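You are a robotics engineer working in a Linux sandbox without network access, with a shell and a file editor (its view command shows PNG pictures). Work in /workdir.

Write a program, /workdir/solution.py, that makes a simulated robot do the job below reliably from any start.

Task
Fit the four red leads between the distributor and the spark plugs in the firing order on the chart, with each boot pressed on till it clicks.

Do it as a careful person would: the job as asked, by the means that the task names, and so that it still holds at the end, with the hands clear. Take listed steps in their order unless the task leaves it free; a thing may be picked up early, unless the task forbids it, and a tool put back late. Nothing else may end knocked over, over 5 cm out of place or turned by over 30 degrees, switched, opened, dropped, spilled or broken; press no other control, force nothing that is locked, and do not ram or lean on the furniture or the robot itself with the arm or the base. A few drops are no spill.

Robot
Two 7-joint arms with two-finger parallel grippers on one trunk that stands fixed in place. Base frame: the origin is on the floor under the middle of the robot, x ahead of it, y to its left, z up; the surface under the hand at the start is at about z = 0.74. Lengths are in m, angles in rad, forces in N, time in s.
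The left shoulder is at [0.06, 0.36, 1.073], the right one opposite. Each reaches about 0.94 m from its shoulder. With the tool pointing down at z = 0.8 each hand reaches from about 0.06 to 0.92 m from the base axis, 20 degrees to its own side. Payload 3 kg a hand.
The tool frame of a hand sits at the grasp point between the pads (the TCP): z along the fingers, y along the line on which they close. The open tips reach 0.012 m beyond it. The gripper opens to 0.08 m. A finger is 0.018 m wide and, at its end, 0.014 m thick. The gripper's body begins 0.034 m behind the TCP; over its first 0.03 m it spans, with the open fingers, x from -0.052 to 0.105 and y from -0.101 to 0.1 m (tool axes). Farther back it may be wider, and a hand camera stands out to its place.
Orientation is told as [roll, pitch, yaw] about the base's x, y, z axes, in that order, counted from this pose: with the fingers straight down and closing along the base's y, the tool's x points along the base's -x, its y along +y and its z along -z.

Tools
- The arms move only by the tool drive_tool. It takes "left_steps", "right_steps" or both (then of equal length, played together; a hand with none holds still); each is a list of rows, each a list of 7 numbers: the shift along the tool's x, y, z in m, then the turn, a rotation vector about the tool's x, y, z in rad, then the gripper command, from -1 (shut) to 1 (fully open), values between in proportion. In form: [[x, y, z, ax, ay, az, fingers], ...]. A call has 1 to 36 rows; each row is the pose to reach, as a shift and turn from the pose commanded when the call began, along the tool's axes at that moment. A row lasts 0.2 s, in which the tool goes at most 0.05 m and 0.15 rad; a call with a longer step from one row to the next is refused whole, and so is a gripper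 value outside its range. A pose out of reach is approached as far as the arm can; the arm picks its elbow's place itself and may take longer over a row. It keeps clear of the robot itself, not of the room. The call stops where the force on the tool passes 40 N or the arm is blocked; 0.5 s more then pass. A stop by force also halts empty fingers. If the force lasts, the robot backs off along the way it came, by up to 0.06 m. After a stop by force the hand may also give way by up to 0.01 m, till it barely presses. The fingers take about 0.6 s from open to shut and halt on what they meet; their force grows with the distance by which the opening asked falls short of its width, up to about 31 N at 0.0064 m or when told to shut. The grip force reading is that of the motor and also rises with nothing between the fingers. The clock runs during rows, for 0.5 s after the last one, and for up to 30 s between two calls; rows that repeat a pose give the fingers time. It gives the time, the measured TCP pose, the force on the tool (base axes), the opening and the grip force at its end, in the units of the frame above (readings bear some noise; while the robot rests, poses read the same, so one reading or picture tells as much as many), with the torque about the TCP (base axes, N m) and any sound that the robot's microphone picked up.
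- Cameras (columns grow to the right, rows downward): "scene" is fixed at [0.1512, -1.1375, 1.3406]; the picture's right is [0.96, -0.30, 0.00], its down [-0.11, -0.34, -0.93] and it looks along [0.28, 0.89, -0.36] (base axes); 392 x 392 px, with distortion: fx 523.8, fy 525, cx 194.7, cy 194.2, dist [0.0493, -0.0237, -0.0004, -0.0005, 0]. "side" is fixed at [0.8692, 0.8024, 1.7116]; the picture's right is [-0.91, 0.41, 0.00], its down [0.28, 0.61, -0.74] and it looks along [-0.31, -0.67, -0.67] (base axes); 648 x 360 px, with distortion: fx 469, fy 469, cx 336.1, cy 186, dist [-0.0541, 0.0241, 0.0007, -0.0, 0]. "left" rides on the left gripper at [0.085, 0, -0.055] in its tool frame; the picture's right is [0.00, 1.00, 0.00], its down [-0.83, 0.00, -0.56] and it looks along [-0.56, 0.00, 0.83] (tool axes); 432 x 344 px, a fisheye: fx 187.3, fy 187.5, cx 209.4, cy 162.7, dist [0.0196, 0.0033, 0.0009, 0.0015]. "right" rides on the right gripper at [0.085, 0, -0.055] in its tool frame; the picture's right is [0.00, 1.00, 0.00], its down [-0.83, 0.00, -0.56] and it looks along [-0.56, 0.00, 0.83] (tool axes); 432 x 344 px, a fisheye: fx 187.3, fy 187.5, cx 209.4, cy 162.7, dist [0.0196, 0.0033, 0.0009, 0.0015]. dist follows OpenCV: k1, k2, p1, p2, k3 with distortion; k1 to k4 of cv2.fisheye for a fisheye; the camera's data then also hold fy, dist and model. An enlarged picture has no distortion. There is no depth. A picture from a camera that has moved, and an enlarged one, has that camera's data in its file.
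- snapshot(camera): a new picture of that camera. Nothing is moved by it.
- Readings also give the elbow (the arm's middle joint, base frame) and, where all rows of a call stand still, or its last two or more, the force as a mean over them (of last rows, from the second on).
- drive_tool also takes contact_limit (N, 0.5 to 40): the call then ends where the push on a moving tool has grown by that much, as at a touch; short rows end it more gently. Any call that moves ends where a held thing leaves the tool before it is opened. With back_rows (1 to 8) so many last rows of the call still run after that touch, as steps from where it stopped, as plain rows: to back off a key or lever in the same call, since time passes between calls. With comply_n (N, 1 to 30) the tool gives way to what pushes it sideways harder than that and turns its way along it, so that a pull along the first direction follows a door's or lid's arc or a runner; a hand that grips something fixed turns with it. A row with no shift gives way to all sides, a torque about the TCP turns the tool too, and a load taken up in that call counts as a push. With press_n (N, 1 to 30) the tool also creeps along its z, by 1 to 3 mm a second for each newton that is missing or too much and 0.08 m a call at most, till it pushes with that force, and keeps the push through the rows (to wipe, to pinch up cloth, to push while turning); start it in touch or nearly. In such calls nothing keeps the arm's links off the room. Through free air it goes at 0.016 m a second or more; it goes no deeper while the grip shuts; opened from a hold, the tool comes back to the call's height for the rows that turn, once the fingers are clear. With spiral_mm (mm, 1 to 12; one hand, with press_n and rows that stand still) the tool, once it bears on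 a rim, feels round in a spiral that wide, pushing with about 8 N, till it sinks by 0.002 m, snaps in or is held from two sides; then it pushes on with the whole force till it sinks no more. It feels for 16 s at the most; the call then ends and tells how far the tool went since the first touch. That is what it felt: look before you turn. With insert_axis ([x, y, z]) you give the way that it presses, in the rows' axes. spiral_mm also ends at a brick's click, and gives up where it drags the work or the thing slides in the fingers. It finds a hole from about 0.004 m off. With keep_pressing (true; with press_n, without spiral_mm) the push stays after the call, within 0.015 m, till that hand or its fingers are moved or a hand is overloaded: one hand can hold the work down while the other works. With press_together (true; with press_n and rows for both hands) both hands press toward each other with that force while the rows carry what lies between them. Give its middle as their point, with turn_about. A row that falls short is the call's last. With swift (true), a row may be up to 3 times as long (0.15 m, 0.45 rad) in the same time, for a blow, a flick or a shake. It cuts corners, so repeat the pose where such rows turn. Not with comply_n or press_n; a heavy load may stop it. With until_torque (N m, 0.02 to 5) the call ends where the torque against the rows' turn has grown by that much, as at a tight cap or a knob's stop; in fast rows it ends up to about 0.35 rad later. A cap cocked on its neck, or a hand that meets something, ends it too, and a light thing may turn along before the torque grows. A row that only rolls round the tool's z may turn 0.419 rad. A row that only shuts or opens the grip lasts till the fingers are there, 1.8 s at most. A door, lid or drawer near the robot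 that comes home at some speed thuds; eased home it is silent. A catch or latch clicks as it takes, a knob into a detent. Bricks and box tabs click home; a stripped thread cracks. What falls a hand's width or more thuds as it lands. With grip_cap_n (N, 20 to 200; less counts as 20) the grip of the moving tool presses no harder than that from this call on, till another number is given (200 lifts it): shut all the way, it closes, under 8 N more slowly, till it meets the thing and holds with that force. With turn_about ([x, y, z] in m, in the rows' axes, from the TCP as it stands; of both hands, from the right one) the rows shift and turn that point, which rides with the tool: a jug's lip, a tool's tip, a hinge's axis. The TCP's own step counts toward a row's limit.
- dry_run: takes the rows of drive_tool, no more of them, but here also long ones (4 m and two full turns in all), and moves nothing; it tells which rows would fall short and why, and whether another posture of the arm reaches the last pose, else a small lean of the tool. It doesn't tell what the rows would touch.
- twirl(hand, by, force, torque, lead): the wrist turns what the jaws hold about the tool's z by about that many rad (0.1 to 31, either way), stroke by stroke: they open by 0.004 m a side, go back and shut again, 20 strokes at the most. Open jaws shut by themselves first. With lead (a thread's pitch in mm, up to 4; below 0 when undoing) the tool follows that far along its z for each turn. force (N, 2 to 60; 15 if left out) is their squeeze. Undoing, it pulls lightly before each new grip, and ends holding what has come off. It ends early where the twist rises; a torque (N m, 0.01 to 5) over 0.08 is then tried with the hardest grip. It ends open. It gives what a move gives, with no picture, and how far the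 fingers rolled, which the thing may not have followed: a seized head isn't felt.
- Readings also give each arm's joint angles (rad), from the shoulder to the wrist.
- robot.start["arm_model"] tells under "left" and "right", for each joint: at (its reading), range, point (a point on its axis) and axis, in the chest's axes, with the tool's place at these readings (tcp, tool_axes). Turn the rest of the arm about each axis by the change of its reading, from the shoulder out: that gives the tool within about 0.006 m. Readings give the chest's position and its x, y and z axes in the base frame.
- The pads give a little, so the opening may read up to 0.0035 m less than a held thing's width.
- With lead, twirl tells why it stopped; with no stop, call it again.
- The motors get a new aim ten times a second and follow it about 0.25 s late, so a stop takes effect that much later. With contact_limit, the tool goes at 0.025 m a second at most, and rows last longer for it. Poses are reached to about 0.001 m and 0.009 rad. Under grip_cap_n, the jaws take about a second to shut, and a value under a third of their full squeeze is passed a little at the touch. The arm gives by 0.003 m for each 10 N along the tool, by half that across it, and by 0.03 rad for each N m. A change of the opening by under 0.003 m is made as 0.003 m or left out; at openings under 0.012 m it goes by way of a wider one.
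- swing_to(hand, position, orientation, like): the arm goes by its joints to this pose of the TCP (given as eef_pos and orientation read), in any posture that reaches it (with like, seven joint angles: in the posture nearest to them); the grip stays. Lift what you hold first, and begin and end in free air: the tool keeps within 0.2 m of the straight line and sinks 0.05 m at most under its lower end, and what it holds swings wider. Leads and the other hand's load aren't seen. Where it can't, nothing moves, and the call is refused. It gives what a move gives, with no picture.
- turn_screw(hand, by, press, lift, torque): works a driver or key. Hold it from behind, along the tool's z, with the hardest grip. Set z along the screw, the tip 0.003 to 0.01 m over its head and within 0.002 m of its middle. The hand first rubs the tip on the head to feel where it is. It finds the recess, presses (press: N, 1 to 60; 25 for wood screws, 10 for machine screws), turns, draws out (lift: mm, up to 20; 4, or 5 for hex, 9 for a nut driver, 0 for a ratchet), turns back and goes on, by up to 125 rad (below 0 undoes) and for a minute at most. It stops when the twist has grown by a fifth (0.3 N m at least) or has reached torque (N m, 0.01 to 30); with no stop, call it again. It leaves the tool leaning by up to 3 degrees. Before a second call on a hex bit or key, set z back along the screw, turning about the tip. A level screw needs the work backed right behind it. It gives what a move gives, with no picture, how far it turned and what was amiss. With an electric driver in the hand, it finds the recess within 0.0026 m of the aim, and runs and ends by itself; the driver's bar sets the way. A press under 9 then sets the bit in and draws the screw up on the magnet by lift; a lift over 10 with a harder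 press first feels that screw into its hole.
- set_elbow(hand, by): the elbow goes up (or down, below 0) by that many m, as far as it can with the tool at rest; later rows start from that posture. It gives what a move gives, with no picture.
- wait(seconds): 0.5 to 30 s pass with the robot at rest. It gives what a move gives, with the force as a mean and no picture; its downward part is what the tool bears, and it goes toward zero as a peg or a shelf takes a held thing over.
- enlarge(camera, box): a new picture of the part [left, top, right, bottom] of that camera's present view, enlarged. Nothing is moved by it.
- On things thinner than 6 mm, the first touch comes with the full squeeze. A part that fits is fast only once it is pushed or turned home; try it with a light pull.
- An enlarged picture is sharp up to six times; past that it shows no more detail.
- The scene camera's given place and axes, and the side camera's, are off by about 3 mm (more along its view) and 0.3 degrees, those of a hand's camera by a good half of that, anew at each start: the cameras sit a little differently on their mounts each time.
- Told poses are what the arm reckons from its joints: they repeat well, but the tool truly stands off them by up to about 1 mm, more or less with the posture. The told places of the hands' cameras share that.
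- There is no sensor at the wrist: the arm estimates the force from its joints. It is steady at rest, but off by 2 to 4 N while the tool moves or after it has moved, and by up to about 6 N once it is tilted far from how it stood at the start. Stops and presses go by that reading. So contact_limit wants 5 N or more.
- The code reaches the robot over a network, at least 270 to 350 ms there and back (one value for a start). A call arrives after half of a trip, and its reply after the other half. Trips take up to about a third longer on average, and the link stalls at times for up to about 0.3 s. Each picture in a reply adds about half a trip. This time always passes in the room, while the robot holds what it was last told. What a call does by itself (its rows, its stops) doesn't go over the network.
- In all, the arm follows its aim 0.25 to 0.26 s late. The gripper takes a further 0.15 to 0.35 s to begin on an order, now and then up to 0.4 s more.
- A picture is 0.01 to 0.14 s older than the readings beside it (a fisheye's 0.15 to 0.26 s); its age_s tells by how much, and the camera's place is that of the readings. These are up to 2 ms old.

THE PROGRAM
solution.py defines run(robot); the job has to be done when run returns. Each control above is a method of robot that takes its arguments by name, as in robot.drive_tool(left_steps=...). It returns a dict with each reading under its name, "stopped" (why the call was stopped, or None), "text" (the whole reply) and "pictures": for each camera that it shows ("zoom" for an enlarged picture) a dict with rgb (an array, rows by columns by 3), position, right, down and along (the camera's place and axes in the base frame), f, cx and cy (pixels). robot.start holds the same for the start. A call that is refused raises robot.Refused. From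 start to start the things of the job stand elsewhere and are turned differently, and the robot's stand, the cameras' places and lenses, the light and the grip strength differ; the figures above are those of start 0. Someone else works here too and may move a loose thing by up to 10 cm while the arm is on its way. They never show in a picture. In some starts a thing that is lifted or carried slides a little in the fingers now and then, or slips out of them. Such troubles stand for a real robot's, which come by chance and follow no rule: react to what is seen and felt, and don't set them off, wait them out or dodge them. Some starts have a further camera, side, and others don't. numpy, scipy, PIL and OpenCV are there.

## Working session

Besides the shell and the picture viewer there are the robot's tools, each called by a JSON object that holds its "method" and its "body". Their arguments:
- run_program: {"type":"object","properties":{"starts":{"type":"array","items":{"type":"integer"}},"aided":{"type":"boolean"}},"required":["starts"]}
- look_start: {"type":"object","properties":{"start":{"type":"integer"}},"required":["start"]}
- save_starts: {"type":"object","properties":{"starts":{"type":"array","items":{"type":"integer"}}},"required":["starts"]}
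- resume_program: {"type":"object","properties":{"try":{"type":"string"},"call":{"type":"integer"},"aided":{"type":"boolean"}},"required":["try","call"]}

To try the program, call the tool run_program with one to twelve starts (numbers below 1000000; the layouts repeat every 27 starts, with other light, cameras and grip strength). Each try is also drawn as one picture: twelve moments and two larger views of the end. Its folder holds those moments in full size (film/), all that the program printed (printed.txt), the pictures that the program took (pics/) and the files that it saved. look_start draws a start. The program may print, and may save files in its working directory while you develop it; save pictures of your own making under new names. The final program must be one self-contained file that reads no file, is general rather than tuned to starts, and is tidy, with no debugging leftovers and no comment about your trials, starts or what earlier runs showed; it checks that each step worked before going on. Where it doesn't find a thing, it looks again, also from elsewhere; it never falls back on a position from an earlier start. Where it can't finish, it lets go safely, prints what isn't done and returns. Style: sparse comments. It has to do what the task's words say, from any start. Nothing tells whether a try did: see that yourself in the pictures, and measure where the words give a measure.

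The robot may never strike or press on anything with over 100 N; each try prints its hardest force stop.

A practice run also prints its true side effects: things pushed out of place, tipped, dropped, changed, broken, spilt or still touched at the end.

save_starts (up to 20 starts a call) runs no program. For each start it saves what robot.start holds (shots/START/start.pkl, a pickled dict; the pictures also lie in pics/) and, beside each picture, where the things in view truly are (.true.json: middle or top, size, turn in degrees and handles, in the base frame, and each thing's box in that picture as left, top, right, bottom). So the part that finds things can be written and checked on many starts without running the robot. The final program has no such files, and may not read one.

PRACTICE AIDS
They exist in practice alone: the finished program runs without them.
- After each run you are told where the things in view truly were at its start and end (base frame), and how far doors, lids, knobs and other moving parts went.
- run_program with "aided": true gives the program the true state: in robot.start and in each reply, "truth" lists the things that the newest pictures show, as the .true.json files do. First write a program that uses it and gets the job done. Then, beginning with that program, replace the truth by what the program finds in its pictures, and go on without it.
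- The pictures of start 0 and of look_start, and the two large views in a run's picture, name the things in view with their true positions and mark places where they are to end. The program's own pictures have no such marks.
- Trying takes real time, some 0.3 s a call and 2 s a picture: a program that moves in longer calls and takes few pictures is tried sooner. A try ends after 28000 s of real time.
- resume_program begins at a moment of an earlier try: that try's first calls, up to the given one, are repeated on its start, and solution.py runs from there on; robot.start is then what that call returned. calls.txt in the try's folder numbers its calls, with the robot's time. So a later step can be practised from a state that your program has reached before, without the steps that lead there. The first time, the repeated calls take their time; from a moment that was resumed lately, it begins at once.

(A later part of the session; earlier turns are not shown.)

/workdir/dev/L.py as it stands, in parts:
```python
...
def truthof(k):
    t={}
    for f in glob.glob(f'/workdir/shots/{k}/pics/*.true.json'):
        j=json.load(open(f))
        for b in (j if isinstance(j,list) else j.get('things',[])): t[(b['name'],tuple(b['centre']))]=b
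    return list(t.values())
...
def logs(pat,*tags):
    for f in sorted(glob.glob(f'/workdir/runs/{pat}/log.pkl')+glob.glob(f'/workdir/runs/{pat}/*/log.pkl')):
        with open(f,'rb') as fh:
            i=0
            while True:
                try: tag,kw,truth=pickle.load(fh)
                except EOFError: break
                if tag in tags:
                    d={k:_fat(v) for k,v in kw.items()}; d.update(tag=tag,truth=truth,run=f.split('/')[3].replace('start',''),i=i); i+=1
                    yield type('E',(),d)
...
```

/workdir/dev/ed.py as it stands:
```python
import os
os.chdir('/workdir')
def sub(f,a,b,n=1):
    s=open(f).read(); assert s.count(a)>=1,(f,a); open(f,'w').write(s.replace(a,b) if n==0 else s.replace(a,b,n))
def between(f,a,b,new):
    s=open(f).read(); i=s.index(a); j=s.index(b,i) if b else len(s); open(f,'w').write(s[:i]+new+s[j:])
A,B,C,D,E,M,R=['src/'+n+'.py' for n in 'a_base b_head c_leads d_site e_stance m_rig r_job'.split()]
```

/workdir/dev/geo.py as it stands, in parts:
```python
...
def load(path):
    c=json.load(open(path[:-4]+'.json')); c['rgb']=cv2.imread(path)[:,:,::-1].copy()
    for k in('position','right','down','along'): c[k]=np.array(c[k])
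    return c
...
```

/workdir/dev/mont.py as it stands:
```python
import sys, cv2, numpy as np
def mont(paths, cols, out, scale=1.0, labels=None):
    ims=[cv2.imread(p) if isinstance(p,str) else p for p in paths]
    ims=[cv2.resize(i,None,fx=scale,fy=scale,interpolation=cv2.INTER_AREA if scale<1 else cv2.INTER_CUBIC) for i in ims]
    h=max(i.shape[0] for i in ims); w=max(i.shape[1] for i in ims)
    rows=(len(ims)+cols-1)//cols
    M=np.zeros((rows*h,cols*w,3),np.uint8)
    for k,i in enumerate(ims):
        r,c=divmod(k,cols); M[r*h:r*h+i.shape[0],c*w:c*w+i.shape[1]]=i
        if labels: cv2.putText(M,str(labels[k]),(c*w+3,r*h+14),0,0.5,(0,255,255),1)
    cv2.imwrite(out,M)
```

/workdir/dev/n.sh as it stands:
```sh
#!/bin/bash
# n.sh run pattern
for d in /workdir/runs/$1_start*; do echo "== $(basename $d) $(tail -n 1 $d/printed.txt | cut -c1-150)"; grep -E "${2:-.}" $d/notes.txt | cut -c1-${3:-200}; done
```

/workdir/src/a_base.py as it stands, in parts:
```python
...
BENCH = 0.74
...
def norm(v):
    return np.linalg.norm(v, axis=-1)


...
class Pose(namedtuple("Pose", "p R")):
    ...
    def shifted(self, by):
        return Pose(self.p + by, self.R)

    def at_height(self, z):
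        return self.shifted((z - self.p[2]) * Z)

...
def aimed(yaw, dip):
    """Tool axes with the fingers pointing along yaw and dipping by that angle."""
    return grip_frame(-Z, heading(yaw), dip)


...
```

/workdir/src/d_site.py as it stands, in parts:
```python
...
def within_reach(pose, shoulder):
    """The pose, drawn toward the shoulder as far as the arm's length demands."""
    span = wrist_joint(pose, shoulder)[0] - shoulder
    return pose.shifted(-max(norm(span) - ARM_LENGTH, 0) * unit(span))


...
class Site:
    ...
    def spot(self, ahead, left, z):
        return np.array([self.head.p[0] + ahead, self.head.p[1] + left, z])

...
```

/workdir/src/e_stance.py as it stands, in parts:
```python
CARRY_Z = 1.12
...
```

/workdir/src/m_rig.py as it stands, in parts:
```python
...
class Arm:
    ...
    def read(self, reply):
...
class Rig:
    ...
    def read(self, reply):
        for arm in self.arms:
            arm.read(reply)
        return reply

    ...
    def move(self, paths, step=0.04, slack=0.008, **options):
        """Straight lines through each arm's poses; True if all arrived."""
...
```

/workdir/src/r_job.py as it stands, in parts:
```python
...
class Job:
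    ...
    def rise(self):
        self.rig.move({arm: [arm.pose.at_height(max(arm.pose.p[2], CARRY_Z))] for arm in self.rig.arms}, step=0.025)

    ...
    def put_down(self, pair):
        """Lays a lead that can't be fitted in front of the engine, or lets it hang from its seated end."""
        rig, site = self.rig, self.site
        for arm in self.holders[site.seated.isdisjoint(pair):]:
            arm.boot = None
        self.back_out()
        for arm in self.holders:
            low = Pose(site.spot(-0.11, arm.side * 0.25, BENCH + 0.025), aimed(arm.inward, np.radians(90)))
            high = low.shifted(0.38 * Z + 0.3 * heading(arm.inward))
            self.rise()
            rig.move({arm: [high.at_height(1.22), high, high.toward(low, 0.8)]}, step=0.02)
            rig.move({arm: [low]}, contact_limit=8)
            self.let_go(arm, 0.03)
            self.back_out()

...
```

{"method": "run_program", "body": {"starts": [4,5,6,12,7,10,14,15], "aided": true}}

```text
start 4: the program ran to its end; ended at 1269 s after 834 calls; force stops 0; side effects: ht boot1a on the floor; picture: runs/037_start4/film.png
truly, at the start (base frame, m): red plug lead middle [0.347, -0.062, 0.744]; lead boot middle [0.337, 0.109, 0.749], turned -1.0 degrees; lead boot middle [0.357, -0.234, 0.749], turned -4.0 degrees; red plug lead middle [0.39, -0.118, 0.744]; lead boot middle [0.385, 0.054, 0.749], turned -4.0 degrees; lead boot middle [0.396, -0.29, 0.749], turned -174.0 degrees; red plug lead middle [0.615, 0.062, 0.744]; lead boot middle [0.634, 0.233, 0.749], turned -7.0 degrees; lead boot middle [0.591, -0.109, 0.749], turned -13.0 degrees; red plug lead middle [0.597, -0.196, 0.744]; lead boot middle [0.633, -0.027, 0.749], turned -14.0 degrees; lead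 boot middle [0.561, -0.364, 0.749], turned 152.0 degrees; firing order chart middle [0.823, -0.014, 0.873], turned -97.0 degrees
truly, at the end (base frame, m): red plug lead middle [0.122, -0.247, 0.039]; lead boot middle [0.12, -0.416, 0.011], turned -177.0 degrees; lead boot middle [0.147, -0.078, 0.055], turned -9.0 degrees; red plug lead middle [0.485, 0.001, 0.951]; lead boot middle [0.5, 0.035, 0.834], turned 160.0 degrees; lead boot middle [0.478, -0.072, 0.896], turned -26.0 degrees; red plug lead middle [0.511, -0.145, 0.951]; lead boot middle [0.522, -0.072, 0.895], turned 5.0 degrees; lead boot middle [0.5, -0.2, 0.834], turned 164.0 degrees; red plug lead middle [0.514, -0.092, 0.953]; lead boot middle [0.522, -0.028, 0.895], turned -142.0 degrees; lead boot middle [0.5, -0.135, 0.834], turned -73.0 degrees
truly, parts that move: brown mailer right lid wing turns from 90 (shut) to 0 (open) degrees: 0 at the start, 0 to 0 on the way, 0 at the end; brown mailer tuck flap turns from 90 (shut) to 0 (open) degrees: -0 at the start, -0 to -0 on the way, -0 at the end; brown mailer lid turns from 90 (shut) to 0 (open) degrees: -0 at the start, -0 to -0 on the way, -0 at the end
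Trying again: the lead slipped out of the fingers
Trying again: the lead slipped out of the fingers
Trying again: the lead slipped out of the fingers
Trying again: the lead slipped out of the fingers
Trying again: no loose lead was found that a hand can take
Trying again: no loose lead was found that a hand can take
Trying again: no loose lead was found that a hand can take
Trying again: no loose lead was found that a hand can take
Trying again: no loose lead was found that a hand can take
Trying again: no loose lead was found that a hand can take
Trying again: no loose lead was found that a hand can take
Trying again: no loose lead was found that a hand can take
Trying again: no loose lead was found that a hand can take
Trying again: no loose lead was found that a hand can take
Trying again: no loose lead was found that a hand can take
Not done: the lead for plug 1 is not fitted.

start 5: the program ran to its end; ended at 1226 s after 796 calls; force stops 0; side effects: ht boot1a on the floor; ht boot1b on the floor; picture: runs/037_start5/film.png
truly, at the start (base frame, m): red plug lead middle [0.411, 0.008, 0.744]; lead boot middle [0.408, 0.18, 0.749], turned -3.0 degrees; lead boot middle [0.415, -0.164, 0.749], turned -6.0 degrees; red plug lead middle [0.444, -0.07, 0.744]; lead boot middle [0.45, 0.102, 0.749], turned -8.0 degrees; lead boot middle [0.437, -0.242, 0.749], turned -178.0 degrees; red plug lead middle [0.665, -0.096, 0.744]; lead boot middle [0.664, 0.076, 0.749], turned -4.0 degrees; lead boot middle [0.667, -0.268, 0.749], turned -7.0 degrees; red plug lead middle [0.7, -0.171, 0.744]; lead boot middle [0.697, 0.002, 0.749], turned -5.0 degrees; lead boot middle [0.704, -0.342, 0.749], turned -175.0 degrees; leaflet middle [0.622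, -0.69, 0.873], turned 90.0 degrees
truly, at the end (base frame, m): red plug lead middle [0.195, 0.168, 0.082]; lead boot middle [0.339, 0.123, 0.021], turned -141.0 degrees; lead boot middle [0.08, 0.209, 0.025], turned 122.0 degrees; red plug lead middle [0.54, -0.007, 0.95]; lead boot middle [0.55, 0.036, 0.834], turned -88.0 degrees; lead boot middle [0.528, -0.072, 0.895], turned -111.0 degrees; red plug lead middle [0.549, -0.147, 0.95]; lead boot middle [0.572, -0.072, 0.895], turned -80.0 degrees; lead boot middle [0.55, -0.2, 0.834], turned -115.0 degrees; red plug lead middle [0.561, -0.095, 0.952]; lead boot middle [0.572, -0.028, 0.895], turned -87.0 degrees; lead boot middle [0.55, -0.135, 0.834], turned -113.0 degrees
truly, parts that move: brown mailer right lid wing turns from 90 (shut) to 0 (open) degrees: 0 at the start, 0 to 0 on the way, 0 at the end; brown mailer tuck flap turns from 90 (shut) to 0 (open) degrees: -0 at the start, -0 to -0 on the way, -0 at the end; brown mailer right back ear turns from 90 (shut) to 0 (open) degrees: 0 at the start, 0 to 0 on the way, 0 at the end
Trying again: the lead slipped out of the fingers
Trying again: the lead slipped out of the fingers
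Trying again: the lead slipped out of the fingers
Trying again: no loose lead was found that a hand can take
Trying again: no loose lead was found that a hand can take
Trying again: no loose lead was found that a hand can take
Trying again: no loose lead was found that a hand can take
Trying again: no loose lead was found that a hand can take
Trying again: the lead is no longer where it was seen
Trying again: no loose lead was found that a hand can take
Trying again: no loose lead was found that a hand can take
Trying again: no loose lead was found that a hand can take
Trying again: no loose lead was found that a hand can take
Trying again: no loose lead was found that a hand can take
Trying again: no loose lead was found that a hand can take
Not done: the lead for plug 1 is not fitted.

start 6: the program ran to its end; ended at 1302 s after 770 calls; force stops 0; side effects: none; picture: runs/037_start6/film.png
truly, at the start (base frame, m): red plug lead middle [0.463, 0.093, 0.744]; lead boot middle [0.451, 0.265, 0.749], turned 0.0 degrees; lead boot middle [0.475, -0.079, 0.749], turned -3.0 degrees; red plug lead middle [0.501, -0.027, 0.744]; lead boot middle [0.494, 0.145, 0.749], turned -3.0 degrees; lead boot middle [0.509, -0.198, 0.749], turned -173.0 degrees; red plug lead middle [0.721, 0.086, 0.744]; lead boot middle [0.743, 0.256, 0.749], turned -6.0 degrees; lead boot middle [0.692, -0.084, 0.749], turned -13.0 degrees; red plug lead middle [0.714, -0.132, 0.744]; lead boot middle [0.749, 0.037, 0.749], turned 26.0 degrees; lead boot middle [0.678, -0.3, 0.749], turned 160.0 degrees
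truly, at the end (base frame, m): red plug lead middle [0.597, 0.098, 0.951]; lead boot middle [0.6, 0.15, 0.834], turned -65.0 degrees; lead boot middle [0.578, 0.022, 0.895], turned -163.0 degrees; red plug lead middle [0.594, 0.043, 0.953]; lead boot middle [0.6, 0.085, 0.834], turned -92.0 degrees; lead boot middle [0.578, -0.022, 0.895], turned -110.0 degrees; red plug lead middle [0.599, -0.099, 0.95]; lead boot middle [0.622, -0.022, 0.895], turned -143.0 degrees; lead boot middle [0.6, -0.15, 0.834], turned -44.0 degrees; red plug lead middle [0.609, -0.044, 0.953]; lead boot middle [0.622, 0.022, 0.895], turned -103.0 degrees; lead boot middle [0.6, -0.085, 0.834], turned -104.0 degrees
truly, parts that move: brown mailer right lid wing turns from 90 (shut) to 0 (open) degrees: 0 at the start, 0 to 0 on the way, 0 at the end; brown mailer tuck flap turns from 90 (shut) to 0 (open) degrees: -0 at the start, -0 to -0 on the way, -0 at the end; brown mailer lid turns from 90 (shut) to 0 (open) degrees: -0 at the start, -0 to -0 on the way, -0 at the end
Trying again: the lead slipped out of the fingers
Trying again: the lead slipped out of the fingers
Trying again: the lead slipped out of the fingers
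Trying again: the lead slipped out of the fingers

start 12: the program ran to its end; ended at 1290 s after 755 calls; force stops 1, the hardest at 40 N; side effects: none; picture: runs/037_start12/film.png
truly, at the start (base frame, m): red plug lead middle [0.402, -0.078, 0.744]; lead boot middle [0.408, 0.094, 0.749], turned -6.0 degrees; lead boot middle [0.397, -0.25, 0.749], turned -10.0 degrees; red plug lead middle [0.462, -0.149, 0.744]; lead boot middle [0.454, 0.023, 0.749], turned -3.0 degrees; lead boot middle [0.47, -0.321, 0.749], turned -173.0 degrees; red plug lead middle [0.722, -0.108, 0.748]; lead boot middle [0.655, 0.05, 0.749], turned -159.0 degrees; lead boot middle [0.804, -0.259, 0.75], turned 27.0 degrees; red plug lead middle [0.736, -0.203, 0.745]; lead boot middle [0.709, -0.034, 0.75], turned -169.0 degrees; lead boot middle [0.731, -0.372, 0.749], turned -12.0 degrees
truly, at the end (base frame, m): red plug lead middle [0.539, 0.048, 0.951]; lead boot middle [0.55, 0.1, 0.834], turned -141.0 degrees; lead boot middle [0.528, -0.028, 0.895], turned -80.0 degrees; red plug lead middle [0.553, -0.013, 0.952]; lead boot middle [0.55, 0.035, 0.834], turned -22.0 degrees; lead boot middle [0.528, -0.072, 0.895], turned 148.0 degrees; red plug lead middle [0.564, -0.144, 0.951]; lead boot middle [0.572, -0.072, 0.895], turned 2.0 degrees; lead boot middle [0.55, -0.2, 0.834], turned -176.0 degrees; red plug lead middle [0.568, -0.1, 0.95]; lead boot middle [0.572, -0.028, 0.895], turned -74.0 degrees; lead boot middle [0.55, -0.135, 0.834], turned -120.0 degrees
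truly, parts that move: brown mailer right lid wing turns from 90 (shut) to 0 (open) degrees: 0 at the start, 0 to 0 on the way, 0 at the end; brown mailer tuck flap turns from 90 (shut) to 0 (open) degrees: -0 at the start, -0 to -0 on the way, -0 at the end; brown mailer right back ear turns from 90 (shut) to 0 (open) degrees: 0 at the start, 0 to 0 on the way, 0 at the end; brown mailer lid turns from 90 (shut) to 0 (open) degrees: -0 at the start, -0 to -0 on the way, -0 at the end
Trying again: the lead slipped out of the fingers
Trying again: the lead slipped out of the fingers
Trying again: the lead slipped out of the fingers
Trying again: an arm did not get where it was sent
Trying again: the lead slipped out of the fingers

start 7: the program ran to its end; ended at 1282 s after 772 calls; force stops 0; side effects: none; picture: runs/037_start7/film.png
truly, at the start (base frame, m): red plug lead middle [0.44, 0.256, 0.742]; lead boot middle [0.53, 0.395, 0.708], turned -21.0 degrees; lead boot middle [0.339, 0.118, 0.74], turned 143.0 degrees; red plug lead middle [0.43, 0.054, 0.745]; lead boot middle [0.397, 0.223, 0.752], turned -18.0 degrees; lead boot middle [0.465, -0.115, 0.749], turned -168.0 degrees; red plug lead middle [0.676, 0.037, 0.744]; lead boot middle [0.679, 0.209, 0.749], turned -5.0 degrees; lead boot middle [0.674, -0.135, 0.749], turned -8.0 degrees; red plug lead middle [0.697, -0.034, 0.744]; lead boot middle [0.708, 0.138, 0.749], turned -9.0 degrees; lead boot middle [0.687, -0.206, 0.749], turned -179.0 degrees; firing order chart middle [0.851, -0.019, 0.873], turned -94.0 degrees
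truly, at the end (base frame, m): red plug lead middle [0.541, 0.046, 0.95]; lead boot middle [0.55, 0.1, 0.834], turned 90.0 degrees; lead boot middle [0.528, -0.028, 0.895], turned 11.0 degrees; red plug lead middle [0.539, -0.002, 0.952]; lead boot middle [0.55, 0.035, 0.834], turned -137.0 degrees; lead boot middle [0.528, -0.072, 0.895], turned -49.0 degrees; red plug lead middle [0.563, -0.096, 0.952]; lead boot middle [0.572, -0.028, 0.895], turned -111.0 degrees; lead boot middle [0.55, -0.135, 0.834], turned -91.0 degrees; red plug lead middle [0.557, -0.144, 0.951]; lead boot middle [0.572, -0.072, 0.895], turned -164.0 degrees; lead boot middle [0.55, -0.2, 0.834], turned 7.0 degrees
truly, parts that move: brown mailer right lid wing turns from 90 (shut) to 0 (open) degrees: 0 at the start, 0 to 0 on the way, 0 at the end; brown mailer tuck flap turns from 90 (shut) to 0 (open) degrees: -0 at the start, -0 to -0 on the way, -0 at the end; brown mailer right back ear turns from 90 (shut) to 0 (open) degrees: 0 at the start, 0 to 0 on the way, 0 at the end; brown mailer lid turns from 90 (shut) to 0 (open) degrees: -0 at the start, -0 to -0 on the way, -0 at the end
Trying again: the lead slipped out of the fingers
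Trying again: the lead slipped out of the fingers
Trying again: the lead slipped out of the fingers
Trying again: the lead slipped out of the fingers

start 10: the program ran to its end; ended at 1360 s after 788 calls; force stops 0; side effects: none; picture: runs/037_start10/film.png
truly, at the start (base frame, m): red plug lead middle [0.357, -0.018, 0.744]; lead boot middle [0.365, 0.154, 0.749], turned -7.0 degrees; lead boot middle [0.35, -0.19, 0.749], turned -10.0 degrees; red plug lead middle [0.395, -0.017, 0.744]; lead boot middle [0.402, 0.155, 0.749], turned -8.0 degrees; lead boot middle [0.389, -0.188, 0.749], turned -178.0 degrees; red plug lead middle [0.601, 0.01, 0.744]; lead boot middle [0.607, 0.182, 0.749], turned -7.0 degrees; lead boot middle [0.595, -0.162, 0.749], turned -10.0 degrees; red plug lead middle [0.657, -0.053, 0.744]; lead boot middle [0.645, 0.119, 0.749], turned -2.0 degrees; lead boot middle [0.669, -0.224, 0.749], turned -171.0 degrees; firing order chart middle [0.83, 0.047, 0.873], turned -77.0 degrees
truly, at the end (base frame, m): red plug lead middle [0.5, -0.007, 0.952]; lead boot middle [0.5, 0.035, 0.834], turned -57.0 degrees; lead boot middle [0.478, -0.072, 0.895], turned -174.0 degrees; red plug lead middle [0.489, 0.048, 0.951]; lead boot middle [0.5, 0.1, 0.834], turned -107.0 degrees; lead boot middle [0.478, -0.028, 0.895], turned -101.0 degrees; red plug lead middle [0.496, -0.147, 0.95]; lead boot middle [0.521, -0.072, 0.895], turned 169.0 degrees; lead boot middle [0.5, -0.199, 0.834], turned 3.0 degrees; red plug lead middle [0.506, -0.092, 0.953]; lead boot middle [0.522, -0.028, 0.895], turned -138.0 degrees; lead boot middle [0.5, -0.135, 0.834], turned -39.0 degrees
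truly, parts that move: brown mailer right lid wing turns from 90 (shut) to 0 (open) degrees: 0 at the start, 0 to 0 on the way, 0 at the end; brown mailer right back ear turns from 90 (shut) to 0 (open) degrees: 0 at the start, 0 to 0 on the way, 0 at the end; brown mailer tuck flap turns from 90 (shut) to 0 (open) degrees: -0 at the start, -0 to -0 on the way, -0 at the end
Trying again: the lead slipped out of the fingers
Trying again: the lead slipped out of the fingers
Trying again: injected
Trying again: the lead slipped out of the fingers

start 14: the program ran to its end; ended at 1227 s after 738 calls; force stops 0; side effects: none; picture: runs/037_start14/film.png
truly, at the start (base frame, m): red plug lead middle [0.405, 0.0, 0.744]; lead boot middle [0.402, 0.172, 0.749], turned -3.0 degrees; lead boot middle [0.409, -0.172, 0.749], turned -7.0 degrees; red plug lead middle [0.429, -0.166, 0.744]; lead boot middle [0.447, 0.005, 0.749], turned 1.0 degrees; lead boot middle [0.406, -0.336, 0.749], turned 1.0 degrees; red plug lead middle [0.662, 0.045, 0.745]; lead boot middle [0.68, 0.215, 0.749], turned 178.0 degrees; lead boot middle [0.623, -0.122, 0.755], turned 56.0 degrees; red plug lead middle [0.692, -0.132, 0.744]; lead boot middle [0.717, 0.038, 0.749], turned -10.0 degrees; lead boot middle [0.667, -0.302, 0.749], turned -178.0 degrees
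truly, at the end (base frame, m): red plug lead middle [0.536, 0.046, 0.951]; lead boot middle [0.55, 0.1, 0.834], turned -164.0 degrees; lead boot middle [0.528, -0.028, 0.895], turned -50.0 degrees; red plug lead middle [0.542, -0.002, 0.952]; lead boot middle [0.55, 0.035, 0.834], turned -172.0 degrees; lead boot middle [0.528, -0.072, 0.895], turned -90.0 degrees; red plug lead middle [0.569, -0.097, 0.951]; lead boot middle [0.572, -0.028, 0.895], turned -144.0 degrees; lead boot middle [0.55, -0.135, 0.834], turned -48.0 degrees; red plug lead middle [0.564, -0.15, 0.949]; lead boot middle [0.572, -0.072, 0.895], turned 41.0 degrees; lead boot middle [0.55, -0.2, 0.834], turned 150.0 degrees
truly, parts that move: brown mailer right lid wing turns from 90 (shut) to 0 (open) degrees: 0 at the start, 0 to 0 on the way, 0 at the end; brown mailer tuck flap turns from 90 (shut) to 0 (open) degrees: -0 at the start, -0 to -0 on the way, -0 at the end; brown mailer right back ear turns from 90 (shut) to 0 (open) degrees: 0 at the start, 0 to 0 on the way, 0 at the end
Trying again: injected
Trying again: the lead slipped out of the fingers
Trying again: the lead slipped out of the fingers
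Trying again: the lead slipped out of the fingers

start 15: the program ran to its end; ended at 1325 s after 829 calls; force stops 0; side effects: ht boot3b on the floor; picture: runs/037_start15/film.png
truly, at the start (base frame, m): red plug lead middle [0.395, 0.057, 0.744]; lead boot middle [0.393, 0.229, 0.749], turned -4.0 degrees; lead boot middle [0.398, -0.115, 0.749], turned -7.0 degrees; red plug lead middle [0.438, -0.071, 0.744]; lead boot middle [0.435, 0.101, 0.749], turned -4.0 degrees; lead boot middle [0.442, -0.243, 0.749], turned -174.0 degrees; red plug lead middle [0.656, -0.015, 0.744]; lead boot middle [0.651, 0.157, 0.749], turned 3.0 degrees; lead boot middle [0.647, -0.187, 0.749], turned 175.0 degrees; red plug lead middle [0.655, -0.216, 0.744]; lead boot middle [0.71, -0.053, 0.749], turned -13.0 degrees; lead boot middle [0.601, -0.379, 0.749], turned 151.0 degrees; firing order chart middle [0.844, -0.082, 0.873], turned -90.0 degrees
truly, at the end (base frame, m): red plug lead middle [0.547, -0.153, 0.933]; lead boot middle [0.572, -0.071, 0.895], turned -128.0 degrees; lead boot middle [0.55, -0.201, 0.834], turned -62.0 degrees; red plug lead middle [0.538, -0.002, 0.95]; lead boot middle [0.55, 0.035, 0.834], turned -137.0 degrees; lead boot middle [0.528, -0.072, 0.895], turned -72.0 degrees; red plug lead middle [0.212, -0.003, 0.048]; lead boot middle [0.098, -0.129, 0.055], turned 118.0 degrees; lead boot middle [0.303, 0.138, 0.016], turned -22.0 degrees; red plug lead middle [0.564, -0.092, 0.951]; lead boot middle [0.572, -0.027, 0.895], turned 95.0 degrees; lead boot middle [0.551, -0.135, 0.835], turned 100.0 degrees
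truly, parts that move: brown mailer right lid wing turns from 90 (shut) to 0 (open) degrees: 0 at the start, 0 to 0 on the way, 0 at the end; brown mailer tuck flap turns from 90 (shut) to 0 (open) degrees: -0 at the start, -0 to -0 on the way, -0 at the end; brown mailer lid turns from 90 (shut) to 0 (open) degrees: -0 at the start, -0 to -0 on the way, -0 at the end
Trying again: the lead slipped out of the fingers
Trying again: injected
Trying again: the lead slipped out of the fingers
Trying again: no loose lead was found that a hand can take
Trying again: no loose lead was found that a hand can take
Trying again: no loose lead was found that a hand can take
Trying again: no loose lead was found that a hand can take
Trying again: no loose lead was found that a hand can take
Trying again: the lead is no longer where it was seen
Trying again: no loose lead was found that a hand can take
Trying again: the lead is no longer where it was seen
Trying again: no loose lead was found that a hand can take
Trying again: no loose lead was found that a hand can take
Trying again: the lead is no longer where it was seen
Trying again: no loose lead was found that a hand can take
Not done: the lead for plug 1 is not fitted.
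```

```bash
cd /workdir; dev/n.sh 037 "INJECT |TROUBLE (the lead sl|inj|an arm)|hooked|adapt|!!" 170 | grep -v "TROUBLE the lead slipped"
```

```text
== 037_start10 Trying again: the lead slipped out of the fingers
66 c38 INJECT plan [np.str_('second'), np.str_('first'), np.str_('stuck'), np.str_('first'), None]
167 c99 INJECT second left [0.52 0.02 0.96]
485 c283 INJECT first right [0.50 -0.25 0.90]
531 c318 adapt True [69.0 -12.2 -8.1]
826 c493 INJECT stuck
869 c504 !! stopped in row 4 (left hand): the force on the tool changed by as much as was asked; the commanded pose now lies on the row's line, as far along as the tool g
880 c508 TROUBLE injected
1177 c687 INJECT first left [0.50 0.15 0.90]
== 037_start12 Trying again: the lead slipped out of the fingers
67 c38 INJECT plan [np.str_('waiting'), np.str_('second'), np.str_('second'), np.str_('first'), None]
134 c79 INJECT waiting left [0.57 0.02 0.96]
449 c263 INJECT second left [0.52 -0.08 0.96]
786 c468 INJECT second right [0.48 -0.08 0.96]
833 c491 TROUBLE an arm did not get where it was sent
1020 c606 !! stopped in row 1 (right hand): the force on the tool passed its limit at 40 N (the readings are from after the stop); the commanded pose is now the measured 
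1091 c647 INJECT first left [0.55 0.15 0.90]
== 037_start14 Trying again: the lead slipped out of the fingers
64 c38 INJECT plan [np.str_('stuck'), np.str_('second'), np.str_('first'), np.str_('first'), None]
124 c77 INJECT stuck
173 c92 TROUBLE injected
506 c297 INJECT second left [0.52 -0.08 0.96]
807 c482 INJECT first left [0.55 0.09 0.90]
1063 c638 INJECT first left [0.55 0.15 0.90]
== 037_start15 Not done: the lead for plug 1 is not fitted.
67 c38 INJECT plan [np.str_('high'), np.str_('stuck'), np.str_('first'), np.str_('first'), None]
67 c38 INJECT high right [0.60 -0.37 1.23]
391 c228 INJECT stuck
408 c234 !! stopped in row 4 (right hand): the force on the tool changed by as much as was asked; the commanded pose now lies on the row's line, as far along as the tool 
408 c234 hooked [0.52 -0.38 1.14] [1.30 2.10 -1.30]
443 c245 TROUBLE injected
751 c455 INJECT first left [0.59 0.07 0.90]
== 037_start4 Not done: the lead for plug 1 is not fitted.
65 c38 INJECT plan [np.str_('second'), np.str_('waiting'), np.str_('first'), np.str_('high'), None]
152 c97 INJECT second left [0.52 0.02 0.97]
454 c282 INJECT waiting left [0.47 -0.08 0.96]
713 c467 INJECT first left [0.50 0.09 0.90]
920 c587 INJECT high right [0.36 -0.23 1.23]
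== 037_start5 Not done: the lead for plug 1 is not fitted.
66 c38 INJECT plan [np.str_('waiting'), np.str_('first'), np.str_('high'), np.str_('waiting'), None]
131 c79 INJECT waiting left [0.57 0.02 0.96]
395 c239 INJECT first right [0.56 -0.25 0.90]
415 c247 !! stopped in row 3 (right hand): the force on the tool changed by as much as was asked; the commanded pose now lies on the row's line, as far along as the tool 
415 c247 hooked [0.52 -0.36 1.14] [-2.00 5.80 0.00]
444 c277 adapt True [89.4 -36.7 14.5]
646 c411 INJECT high left [0.41 0.19 1.23]
== 037_start6 Trying again: the lead slipped out of the fingers
69 c38 INJECT plan [np.str_('second'), np.str_('first'), np.str_('show2'), np.str_('show2'), None]
163 c95 INJECT second left [0.62 0.07 0.96]
478 c280 INJECT first right [0.61 -0.20 0.90]
527 c317 adapt True [89.1 -21.4 -10.5]
763 c473 INJECT show right [0.56 -0.08 1.30]
1070 c644 INJECT show left [0.61 0.20 1.30]
== 037_start7 Trying again: the lead slipped out of the fingers
67 c38 INJECT plan [np.str_('show2'), np.str_('second'), np.str_('show2'), np.str_('second'), None]
108 c62 INJECT show right [0.54 -0.19 1.30]
490 c290 INJECT second left [0.52 -0.08 0.96]
756 c448 INJECT show right [0.51 -0.13 1.30]
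786 c468 adapt False [0.2 104.7 78.9]
1074 c648 INJECT second right [0.48 -0.02 0.96]
1168 c703 adapt True [-72.2 50.5 -10.2]
```

```bash
cd /workdir; grep -hE "pressed|relieved" runs/037_*/notes.txt | awk '{ if($3=="pressed") printf "%s %s %s | ", $4,$5,$6; else print $4,$5}' | awk '{printf "%.1f %.0f %.1f -> %.1f %.0f; ", $1*1000,$2,$3*1000,$5*1000,$6} END{print ""}'
```

```text
0.3 18 6.0 -> 0.2 9; -0.3 17 6.3 -> -0.4 11; -0.6 13 5.0 -> -0.6 10; -0.5 18 5.9 -> -0.6 12; -0.4 18 5.4 -> -0.4 12; 0.6 12 4.6 -> 0.6 8; -1.5 20 8.2 -> -1.6 12; 0.7 16 5.6 -> 0.7 11; -0.8 18 5.3 -> -0.8 9; -0.1 22 6.5 -> -0.1 14; -0.9 18 6.9 -> -0.9 13; -0.2 20 6.4 -> -0.2 13; 0.1 21 7.0 -> 0.1 13; -0.9 20 8.4 -> -0.9 15; 0.1 23 7.1 -> 0.1 10; 0.1 20 6.1 -> 0.1 11; -1.1 19 6.8 -> -1.1 11; 0.1 20 6.3 -> 0.1 13; -1.0 22 6.0 -> -1.0 11; -0.1 22 7.8 -> -0.1 12; -1.6 21 8.2 -> -1.6 13; -0.1 15 5.7 -> -0.1 8; -0.2 18 6.7 -> -0.2 11; -1.9 18 8.2 -> -2.0 12; -0.8 12 3.4 -> -0.8 7; -1.3 16 6.7 -> -1.3 9; -0.2 13 4.4 -> -0.2 11; -0.7 16 6.8 -> -0.7 11; 1.0 28 8.4 -> 1.0 16; -1.1 19 6.1 -> -1.1 12; -0.7 24 6.7 -> -0.7 13; -1.5 14 4.7 -> -1.5 11; -0.3 17 5.5 -> -0.3 11; -1.1 20 6.7 -> -1.1 12; -0.0 22 6.6 -> -0.0 12; -0.9 22 6.3 -> -0.9 12; -0.3 19 7.0 -> -0.3 12; 0.5 22 6.0 -> 0.5 12; 0.0 14 4.4 -> 0.0 8; 0.6 18 6.0 -> 0.6 11; 1.5 19 6.3 -> 1.3 11; -0.5 20 6.8 -> -0.5 11; -1.0 12 5.1 -> -1.0 8; -0.5 20 6.9 -> -0.5 12; -1.5 15 6.7 -> -1.5 12; -0.0 8 4.5 -> -0.0 18; -1.1 20 6.2 -> -1.1 12; 1.1 20 7.8 -> 1.0 12; 0.6 22 7.8 -> 0.6 13; -1.1 13 4.4 -> -1.1 9; 1.0 17 9.1 -> 1.0 12; -1.1 13 4.9 -> -1.1 9; -0.6 15 7.3 -> -0.7 7; 0.2 18 6.9 -> 0.2 12; 0.2 19 7.2 -> 0.2 14; 0.1 16 7.8 -> 0.1 12; -0.9 21 7.8 -> -0.9 13; -1.1 13 6.1 -> -1.1 10; -0.8 18 6.7 -> -0.8 12; -0.2 19 6.1 -> -0.2 10; -1.8 12 5.3 -> -1.8 9;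 0.1 13 5.8 -> 0.1 8; -1.8 19 6.7 -> -1.9 11; -0.1 16 6.6 -> -0.1 9; 0.1 17 6.7 -> 0.1 10; -2.0 18 8.2 -> -2.0 12; 
```

```bash
cd /workdir; for f in runs/0{2,3}*/notes.txt; do grep -B1 "held thing left" $f | cut -c1-90 | paste - - 2>/dev/null | sed "s|^|$(echo $f | cut -d/ -f2) |" | cut -c1-200; done; cd dev; python3 - <<'E'
from L import *
for pat in ('037_start15','037_start10','037_start14'):
  for e in logs(pat,'leads'):
    print(e.run,e.i,[ (np.array(x['corners'])[[0,2]].round(2).tolist()) for x in e.truth if x['name']=='red plug lead' and x['centre'][2]<0.9])
    if e.i>4: break
E
```

```text
022_start19 63 c37 shut right 0.0171	64 c38 !! stopped in row 4 (right hand): the held thing left the tool; the commanded pose 
022_start19 --	548 c304 grip left 0.875 fault 0.178 err [-0.1 -0.5 0.5] tilt 1/1
022_start19 550 c305 !! stopped in row 4 (left hand): the held thing left the tool; the commanded pose	
025_start10 239 c137 shut left 0.017	240 c138 !! stopped in row 4 (left hand): the held thing left the tool; the commanded pose
025_start5 234 c137 shut right 0.017	235 c138 !! stopped in row 4 (right hand): the held thing left the tool; the commanded pos
030_start12 318 c190 plan r7@100:0.0 l3@5:1.3	326 c191 !! stopped in row 13 (right hand): the held thing left the tool; the commanded po
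030_start12 326 c191 TROUBLE the lead slipped out of the fingers	333 c194 !! stopped in row 12 (left hand): the held thing left the tool; the commanded pos
030_start19 694 c404 plan l4@-90:0.0 r0@5:0.3	698 c405 !! stopped in row 9 (left hand): the held thing left the tool; the commanded pose
034_start12 251 c146 shut right 0.0175	253 c147 !! stopped in row 5 (right hand): the held thing left the tool; the commanded pos
034_start4 552 c337 shut right 0.0172	554 c338 !! stopped in row 5 (right hand): the held thing left the tool; the commanded pos
034_start4 --	760 c468 plan l5@-155:1.7 r1@-5:1.8
034_start4 766 c469 !! stopped in row 13 (right hand): the held thing left the tool; the commanded po	--
034_start4 990 c615 shut right 0.0172	992 c616 !! stopped in row 4 (right hand): the held thing left the tool; the commanded pos
034_start8 969 c573 shut right 0.017	972 c574 !! stopped in row 12 (right hand): the held thing left the tool; the commanded po
034_start9 261 c156 shut left 0.0175	263 c157 !! stopped in row 4 (left hand): the held thing left the tool; the commanded pose
034_start9 --	502 c299 shut right 0.0175
034_start9 504 c300 !! stopped in row 3 (right hand): the held thing left the tool; the commanded pos	
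037_15 0 [[[0.39, 0.21, 0.75], [0.4, -0.09, 0.75]], [[0.44, 0.08, 0.75], [0.44, -0.22, 0.75]], [[0.65, 0.14, 0.75], [0.65, -0.16, 0.75]], [[0.61, -0.36, 0.75], [0.7, -0.07, 0.75]]]
037_15 1 [[[0.39, 0.21, 0.75], [0.4, -0.09, 0.75]], [[0.44, 0.08, 0.75], [0.44, -0.22, 0.75]], [[0.65, -0.16, 0.75], [0.65, 0.14, 0.75]], [[0.56, -0.51, 0.75], [0.66, -0.22, 0.75]]]
037_15 2 [[[0.39, 0.21, 0.75], [0.4, -0.09, 0.75]], [[0.44, 0.08, 0.75], [0.44, -0.22, 0.75]], [[0.65, -0.16, 0.75], [0.65, 0.14, 0.75]]]
037_15 3 [[[0.39, 0.21, 0.75], [0.4, -0.09, 0.75]], [[0.44, 0.08, 0.75], [0.44, -0.22, 0.75]], [[0.12, -0.12, 0.06], [0.29, 0.12, 0.02]]]
037_15 4 [[[0.44, 0.08, 0.75], [0.44, -0.22, 0.75]], [[0.12, -0.12, 0.06], [0.29, 0.12, 0.02]]]
037_15 5 [[[0.12, -0.12, 0.06], [0.29, 0.12, 0.02]]]
037_10 0 [[[0.35, -0.17, 0.75], [0.36, 0.13, 0.75]], [[0.4, 0.13, 0.75], [0.39, -0.17, 0.75]], [[0.6, -0.14, 0.75], [0.61, 0.16, 0.75]], [[0.65, 0.1, 0.75], [0.67, -0.2, 0.75]]]
037_10 1 [[[0.35, -0.17, 0.75], [0.36, 0.13, 0.75]], [[0.4, 0.13, 0.75], [0.39, -0.17, 0.75]], [[0.6, -0.14, 0.75], [0.61, 0.16, 0.75]]]
037_10 2 [[[0.35, -0.17, 0.75], [0.36, 0.13, 0.75]], [[0.4, 0.13, 0.75], [0.39, -0.17, 0.75]]]
037_10 3 [[[0.37, 0.18, 0.75], [0.37, -0.12, 0.75]], [[0.4, 0.14, 0.75], [0.42, -0.16, 0.75]]]
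037_10 4 [[[0.4, 0.14, 0.75], [0.42, -0.16, 0.75]]]
037_14 0 [[[0.4, 0.15, 0.75], [0.41, -0.15, 0.75]], [[0.41, -0.32, 0.75], [0.44, -0.02, 0.75]], [[0.63, -0.1, 0.75], [0.68, 0.19, 0.75]], [[0.67, -0.28, 0.75], [0.71, 0.02, 0.75]]]
037_14 1 [[[0.4, 0.15, 0.75], [0.41, -0.15, 0.75]], [[0.41, -0.32, 0.75], [0.44, -0.02, 0.75]], [[0.63, -0.1, 0.75], [0.68, 0.19, 0.75]], [[0.43, 0.19, 0.75], [0.44, -0.11, 0.75]]]
037_14 2 [[[0.4, 0.15, 0.75], [0.41, -0.15, 0.75]], [[0.41, -0.32, 0.75], [0.44, -0.02, 0.75]], [[0.43, 0.19, 0.75], [0.44, -0.11, 0.75]]]
037_14 3 [[[0.4, 0.15, 0.75], [0.41, -0.15, 0.75]], [[0.41, -0.32, 0.75], [0.44, -0.02, 0.75]]]
037_14 4 [[[0.4, 0.15, 0.75], [0.41, -0.15, 0.75]]]
```

```bash
cd /workdir; sed -n 228,247p runs/037_start15/calls.txt | tr '\n' ';'; ls runs/037_start15/film; awk '$1>=380 && $1<=470' runs/037_start15/notes.txt | cut -c1-160; cat > solution.py <<'E'
def run(robot):
    for k in range(2):
        r=robot.snapshot(camera='scene')
        print([(b['name'][:8],b['centre']) for b in r.get('truth',[]) if 'lead' in b['name']]); robot.wait(seconds=3)
E
```

```text
228 391.9 s dry_run;229 393.7 s drive_tool;230 396.6 s drive_tool;231 397.8 s drive_tool;232 399.6 s drive_tool;233 403.3 s drive_tool;234 408.1 s drive_tool;235 410.1 s drive_tool;236 413.5 s drive_tool;237 416.1 s drive_tool;238 417.4 s drive_tool;239 423.1 s drive_tool;240 427.6 s drive_tool;241 432.6 s drive_tool;242 434.9 s drive_tool;243 439.4 s drive_tool;244 442.2 s drive_tool;245 443.4 s drive_tool;246 444.7 s drive_tool;247 445.9 s drive_tool;00_0s.png
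01_34s.png
02_91s.png
03_149s.png
04_207s.png
05_291s.png
06_457s.png
07_631s.png
08_786s.png
09_929s.png
10_1142s.png
11_1325s.png
383 c219 shut left 0.0175
383 c220 grip right 0.854 fault 0.0272 err [0.8 0.1 0.8] tilt 45/46
383 c221 grip left 0.899 fault 0.293 err [0.8 -2.3 0.3] tilt 15/14
383 c222 dry left hand (row 3: the arm would meet the other arm; short by 0.003 m and 0.157 rad; no clear posture reaches the last pose from here; it does with 
383 c223 dry left hand (row 3: the arm would meet the other arm; short by 0.003 m and 0.14 rad; no clear posture reaches the last pose from here; it does with t
383 c224 dry left hand (row 4: the arm is stretched; short by 0.004 m and 0.157 rad; no clear posture reaches the last pose from here; it does with the tool tur
383 c226 plan r7@100:0.0 l3@5:1.3
391 c228 INJECT stuck
408 c234 !! stopped in row 4 (right hand): the force on the tool changed by as much as was asked; the commanded pose now lies on the row's line, as far along as
408 c234 hooked [0.52 -0.38 1.14] [1.30 2.10 -1.30]
443 c245 TROUBLE injected
450 c249 relaxed left 0.0198
452 c252 chart [5.5 1.3 3.1]
457 c256 dry left hand (row 8: the arm is stretched; short by 0.022 m and 0.087 rad; no clear posture reaches the last pose from here; it does with the tool tur
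457 c257 dry left hand (row 9: the arm is stretched; short by 0.039 m and 0.175 rad; no clear posture reaches the last pose from here; it does with the tool tur
457 c258 dry left hand (row 8: the arm is stretched; short by 0.011 m and 0.035 rad; no clear posture reaches the last pose from here; it does with the tool tur
457 c266 dry left hand (row 9: the arm is stretched; short by 0.041 m and 0.175 rad; no clear posture reaches the last pose from here; it does with the tool tur
457 c268 dry left hand (row 12: the arm would meet the other arm; short by 0.007 m and 0.035 rad; another posture of the arm reaches the last pose)
457 c270 plan r7@120:1.5 l3@5:4.2
```

{"method": "resume_program", "body": {"try": "037_start15", "call": 239, "aided": true}}

```text
start 15: the program ran to its end; ended at 432 s after 4 calls; force stops 0; side effects: ht boot3a is still touched; picture: runs/038_start15/film.png
truly, at the start (base frame, m): red plug lead middle [0.395, 0.057, 0.744]; lead boot middle [0.393, 0.229, 0.749], turned -4.0 degrees; lead boot middle [0.398, -0.115, 0.749], turned -7.0 degrees; red plug lead middle [0.438, -0.071, 0.744]; lead boot middle [0.435, 0.101, 0.749], turned -4.0 degrees; lead boot middle [0.442, -0.243, 0.749], turned -174.0 degrees; red plug lead middle [0.656, -0.015, 0.744]; lead boot middle [0.651, 0.157, 0.749], turned 3.0 degrees; lead boot middle [0.647, -0.187, 0.749], turned 175.0 degrees; red plug lead middle [0.655, -0.216, 0.744]; lead boot middle [0.71, -0.053, 0.749], turned -13.0 degrees; lead boot middle [0.601, -0.379, 0.749], turned 151.0 degrees; firing order chart middle [0.844, -0.082, 0.873], turned -90.0 degrees
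truly, at the end (base frame, m): red plug lead middle [0.395, 0.057, 0.744]; lead boot middle [0.393, 0.229, 0.749], turned -4.0 degrees; lead boot middle [0.398, -0.115, 0.749], turned -7.0 degrees; red plug lead middle [0.438, -0.071, 0.744]; lead boot middle [0.435, 0.101, 0.749], turned -4.0 degrees; lead boot middle [0.442, -0.243, 0.749], turned -174.0 degrees; red plug lead middle [0.391, -0.182, 1.052]; lead boot middle [0.44, -0.062, 1.095], turned 169.0 degrees; lead boot middle [0.352, -0.247, 0.907], turned -34.0 degrees; red plug lead middle [0.561, -0.091, 0.952]; lead boot middle [0.572, -0.028, 0.895], turned 94.0 degrees; lead boot middle [0.55, -0.135, 0.835], turned 100.0 degrees
truly, parts that move: brown mailer right lid wing turns from 90 (shut) to 0 (open) degrees: 0 at the start, 0 to 0 on the way, 0 at the end; brown mailer tuck flap turns from 90 (shut) to 0 (open) degrees: -0 at the start, -0 to -0 on the way, -0 at the end; brown mailer lid turns from 90 (shut) to 0 (open) degrees: -0 at the start, -0 to -0 on the way, -0 at the end
[('red plug', [0.395, 0.057, 0.744]), ('lead boo', [0.393, 0.229, 0.749]), ('lead boo', [0.398, -0.115, 0.749]), ('red plug', [0.438, -0.071, 0.744]), ('lead boo', [0.435, 0.101, 0.749]), ('lead boo', [0.442, -0.243, 0.749]), ('red plug', [0.392, -0.188, 1.057]), ('lead boo', [0.44, -0.062, 1.095]), ('lead boo', [0.353, -0.265, 0.918]), ('red plug', [0.561, -0.091, 0.952]), ('lead boo', [0.572, -0.028, 0.895]), ('lead boo', [0.55, -0.135, 0.835])]
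[('red plug', [0.395, 0.057, 0.744]), ('lead boo', [0.393, 0.229, 0.749]), ('lead boo', [0.398, -0.115, 0.749]), ('red plug', [0.438, -0.071, 0.744]), ('lead boo', [0.435, 0.101, 0.749]), ('lead boo', [0.442, -0.243, 0.749]), ('red plug', [0.391, -0.182, 1.052]), ('lead boo', [0.44, -0.062, 1.095]), ('lead boo', [0.352, -0.247, 0.907]), ('red plug', [0.561, -0.091, 0.952]), ('lead boo', [0.572, -0.028, 0.895]), ('lead boo', [0.55, -0.135, 0.835])]
```

```bash
cd /workdir; python3 - <<'E'
exec(open('/workdir/dev/ed.py').read())
between(R,"            low = Pose(site.spot(-0.11","            rig.move({arm: [low]}",'''            low = Pose(site.spot(0, arm.side * 0.29, BENCH + 0.025), aimed(arm.inward + arm.side * 0.5, np.radians(90)))
            high = Pose(site.spot(0.05, arm.side * 0.18, CARRY_Z), low.R)
            self.rise()
            rig.move({arm: [within_reach(high.at_height(1.25), arm.shoulder), high, low.shifted(0.08 * Z)]}, step=0.02)
''')
sub(R,"Lays a lead that can't be fitted in front of the engine,","Lays a lead that can't be fitted behind the engine,")
E
cd dev; cat > z2.py <<'E'
from L import *
import re
for d in sorted(glob.glob('/workdir/runs/0[23]*_start*')):
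    if not os.path.exists(d+'/log.pkl'): continue
    prev=None; chart=None
    with open(d+'/log.pkl','rb') as fh:
        while True:
            try: tag,kw,truth=pickle.load(fh)
            except EOFError: break
            B=np.array([b['centre'] for b in truth if b['name']=='lead boot' and b['centre'][2]<0.8]).reshape(-1,3)
            for b in truth:
                if b['name'].startswith('firing'):
                    if chart is not None and norm(np.subtract(b['centre'],chart))>0.005: print(d[-12:],'chart moved',chart,b['centre'])
                    chart=b['centre']
            if tag=='leads': prev=B
            if tag=='close' and prev is not None and len(prev):
                mv=[b.tolist() for b in B if norm(prev-b).min()>0.015]
                if mv: print(d[-12:],'moved',mv)
E
python3 z2.py; cd ..; grep -c "no longer where" runs/0{27,30,34}*/notes.txt | grep -v ":0"
```

```text
runs/027_start7/notes.txt:3
runs/034_start2/notes.txt:1
runs/034_start4/notes.txt:1
```

```bash
cd /workdir/dev; cat > z2.py <<'E'
from L import *
for d in sorted(glob.glob('/workdir/runs/0[23][07]*_start*')+glob.glob('/workdir/runs/02[5]*_start*')):
    if not os.path.exists(d+'/log.pkl') or '/037' in d: continue
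    k=int(d.split('start')[1]); 
    try: known=np.array([b['centre'] for b in truthof(k) if b['name']=='lead boot']).reshape(-1,3)
    except Exception: known=np.zeros((0,3))
    if len(known)<8: print(d[-12:],'few',len(known)); known=None
    with open(d+'/log.pkl','rb') as fh:
        n=0
        while True:
            try: tag,kw,truth=pickle.load(fh)
            except EOFError: break
            n+=1
            B=np.array([b['centre'] for b in truth if b['name']=='lead boot' and b['centre'][2]<0.8]).reshape(-1,3)
            if known is None:
                if len(B)==8: known=B
                continue
            mv=[(b.round(2).tolist(),round(norm(known-b).min(),2)) for b in B if norm(known-b).min()>0.025]
            if mv: print(d[-12:],n,tag,'moved',mv); known=np.vstack([known,B])
E
python3 z2.py | cut -c1-220
```

```text
/025_start10 39 hang moved [([0.42, -0.17, 0.75], np.float64(0.04))]
s/025_start2 4 hang moved [([0.48, 0.16, 0.75], np.float64(0.04)), ([0.55, -0.17, 0.75], np.float64(0.05))]
s/025_start3 35 hang moved [([0.31, -0.09, 0.75], np.float64(0.03))]
s/025_start7 4 hang moved [([0.25, -0.06, 0.01], np.float64(0.76)), ([0.29, 0.28, 0.01], np.float64(0.75))]
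/027_start12 4 hang moved [([0.66, 0.02, 0.75], np.float64(0.03)), ([0.81, -0.28, 0.75], np.float64(0.03))]
s/027_start7 30 hang moved [([0.32, 0.15, 0.72], np.float64(0.04))]
/030_start12 4 hang moved [([0.66, 0.02, 0.75], np.float64(0.03)), ([0.81, -0.29, 0.75], np.float64(0.03))]
/030_start12 23 bare moved [([0.78, -0.38, 0.75], np.float64(0.05)), ([0.44, -0.46, 0.75], np.float64(0.14))]
s/030_start7 30 hang moved [([0.32, 0.14, 0.73], np.float64(0.03))]
```

```bash
cd /workdir; awk '{n=substr($2,2)+0} (n>=466 && n<=510) || (n>=596&&n<=612)' runs/037_start12/notes.txt | cut -c1-210; echo; awk '{n=substr($2,2)+0} (n>=448 && n<=490)' runs/037_start7/notes.txt | cut -c1-210; grep -h LINK runs/037_*/notes.txt | sort -k5 -n | head -5
```

```text
786 c468 INJECT second right [0.48 -0.08 0.96]
795 c470 INJECTED gap 0.0065
795 c470 TROUBLE the lead slipped out of the fingers
796 c473 plan l5@-135:0.1 r1@15:0.2
800 c475 relaxed left 0.01
811 c478 shut left 0.0179
812 c479 pull [0.6 -0.2 -0.0] [6.70 -0.10 -2.70]
814 c480 pull [0.5 -0.2 0.1] [8.20 0.60 -10.30]
815 c481 pull [0.3 -0.2 1.1] [8.20 1.00 -13.90]
816 c482 pull [0.5 -0.4 2.6] [8.20 1.20 -14.40]
817 c483 pull [0.3 -0.3 7.7] [4.70 2.10 -3.80]
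823 c487 grip left 0.669 fault 0.466 err [-2.1 -0.7 3.5] tilt 1/16
823 c488 grip right 0.441 fault 1.12 err [-121.0 9.6 33.5] tilt 1/46
833 c491 TROUBLE an arm did not get where it was sent
837 c494 plan l5@-135:0.1 r1@15:0.2
844 c497 relaxed right 0.022
849 c502 still 0.5 0
852 c504 hang 2 off [21.2 28.7 -57.5] 12.1 err [-0.8 0.1 -0.6] tilt 12/12
856 c507 near 0.845 err [-1.3 0.2 -0.8] tilt 11/12
861 c509 shut right 0.0175
1009 c599 relaxed right 0.0301
1009 c600 pick 2 right 0.837 0.926 0 37 0.0444 [0.40 -0.25 0.76] err [-0.9 -0.5 -0.1] tilt 90/90
1015 c604 close 0.888 [-0.5 -0.6 0.2]
1020 c606 !! stopped in row 1 (right hand): the force on the tool passed its limit at 40 N (the readings are from after the stop); the commanded pose is now the measured one []
1020 c606 shut right 0.0171

756 c448 INJECT show right [0.51 -0.13 1.30]
760 c450 INJECTED gap 0.0214
760 c450 TROUBLE the lead slipped out of the fingers
763 c453 plan l5@-135:0.1 r1@15:0.2
774 c460 still 0.5 292
778 c462 still 3 0
786 c468 adapt False [0.2 104.7 78.9]
794 c473 still 0.5 1.11e+03
798 c475 still 3 951
804 c477 still 4 99.8
806 c479 hang 2 off [-70.5 -59.0 -67.3] 7.33 err [-0.3 0.7 0.6] tilt 7/7
810 c482 near 0.936 err [-0.1 1.0 0.4] tilt 7/7
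815 c484 shut left 0.0175
827 c489 relaxed right 0.0278
827 c490 dry left hand (row 17: the arm is stretched; short by 0.003 m and 0.035 rad; no clear posture reaches the last pose from here; it does with the tool turne
```

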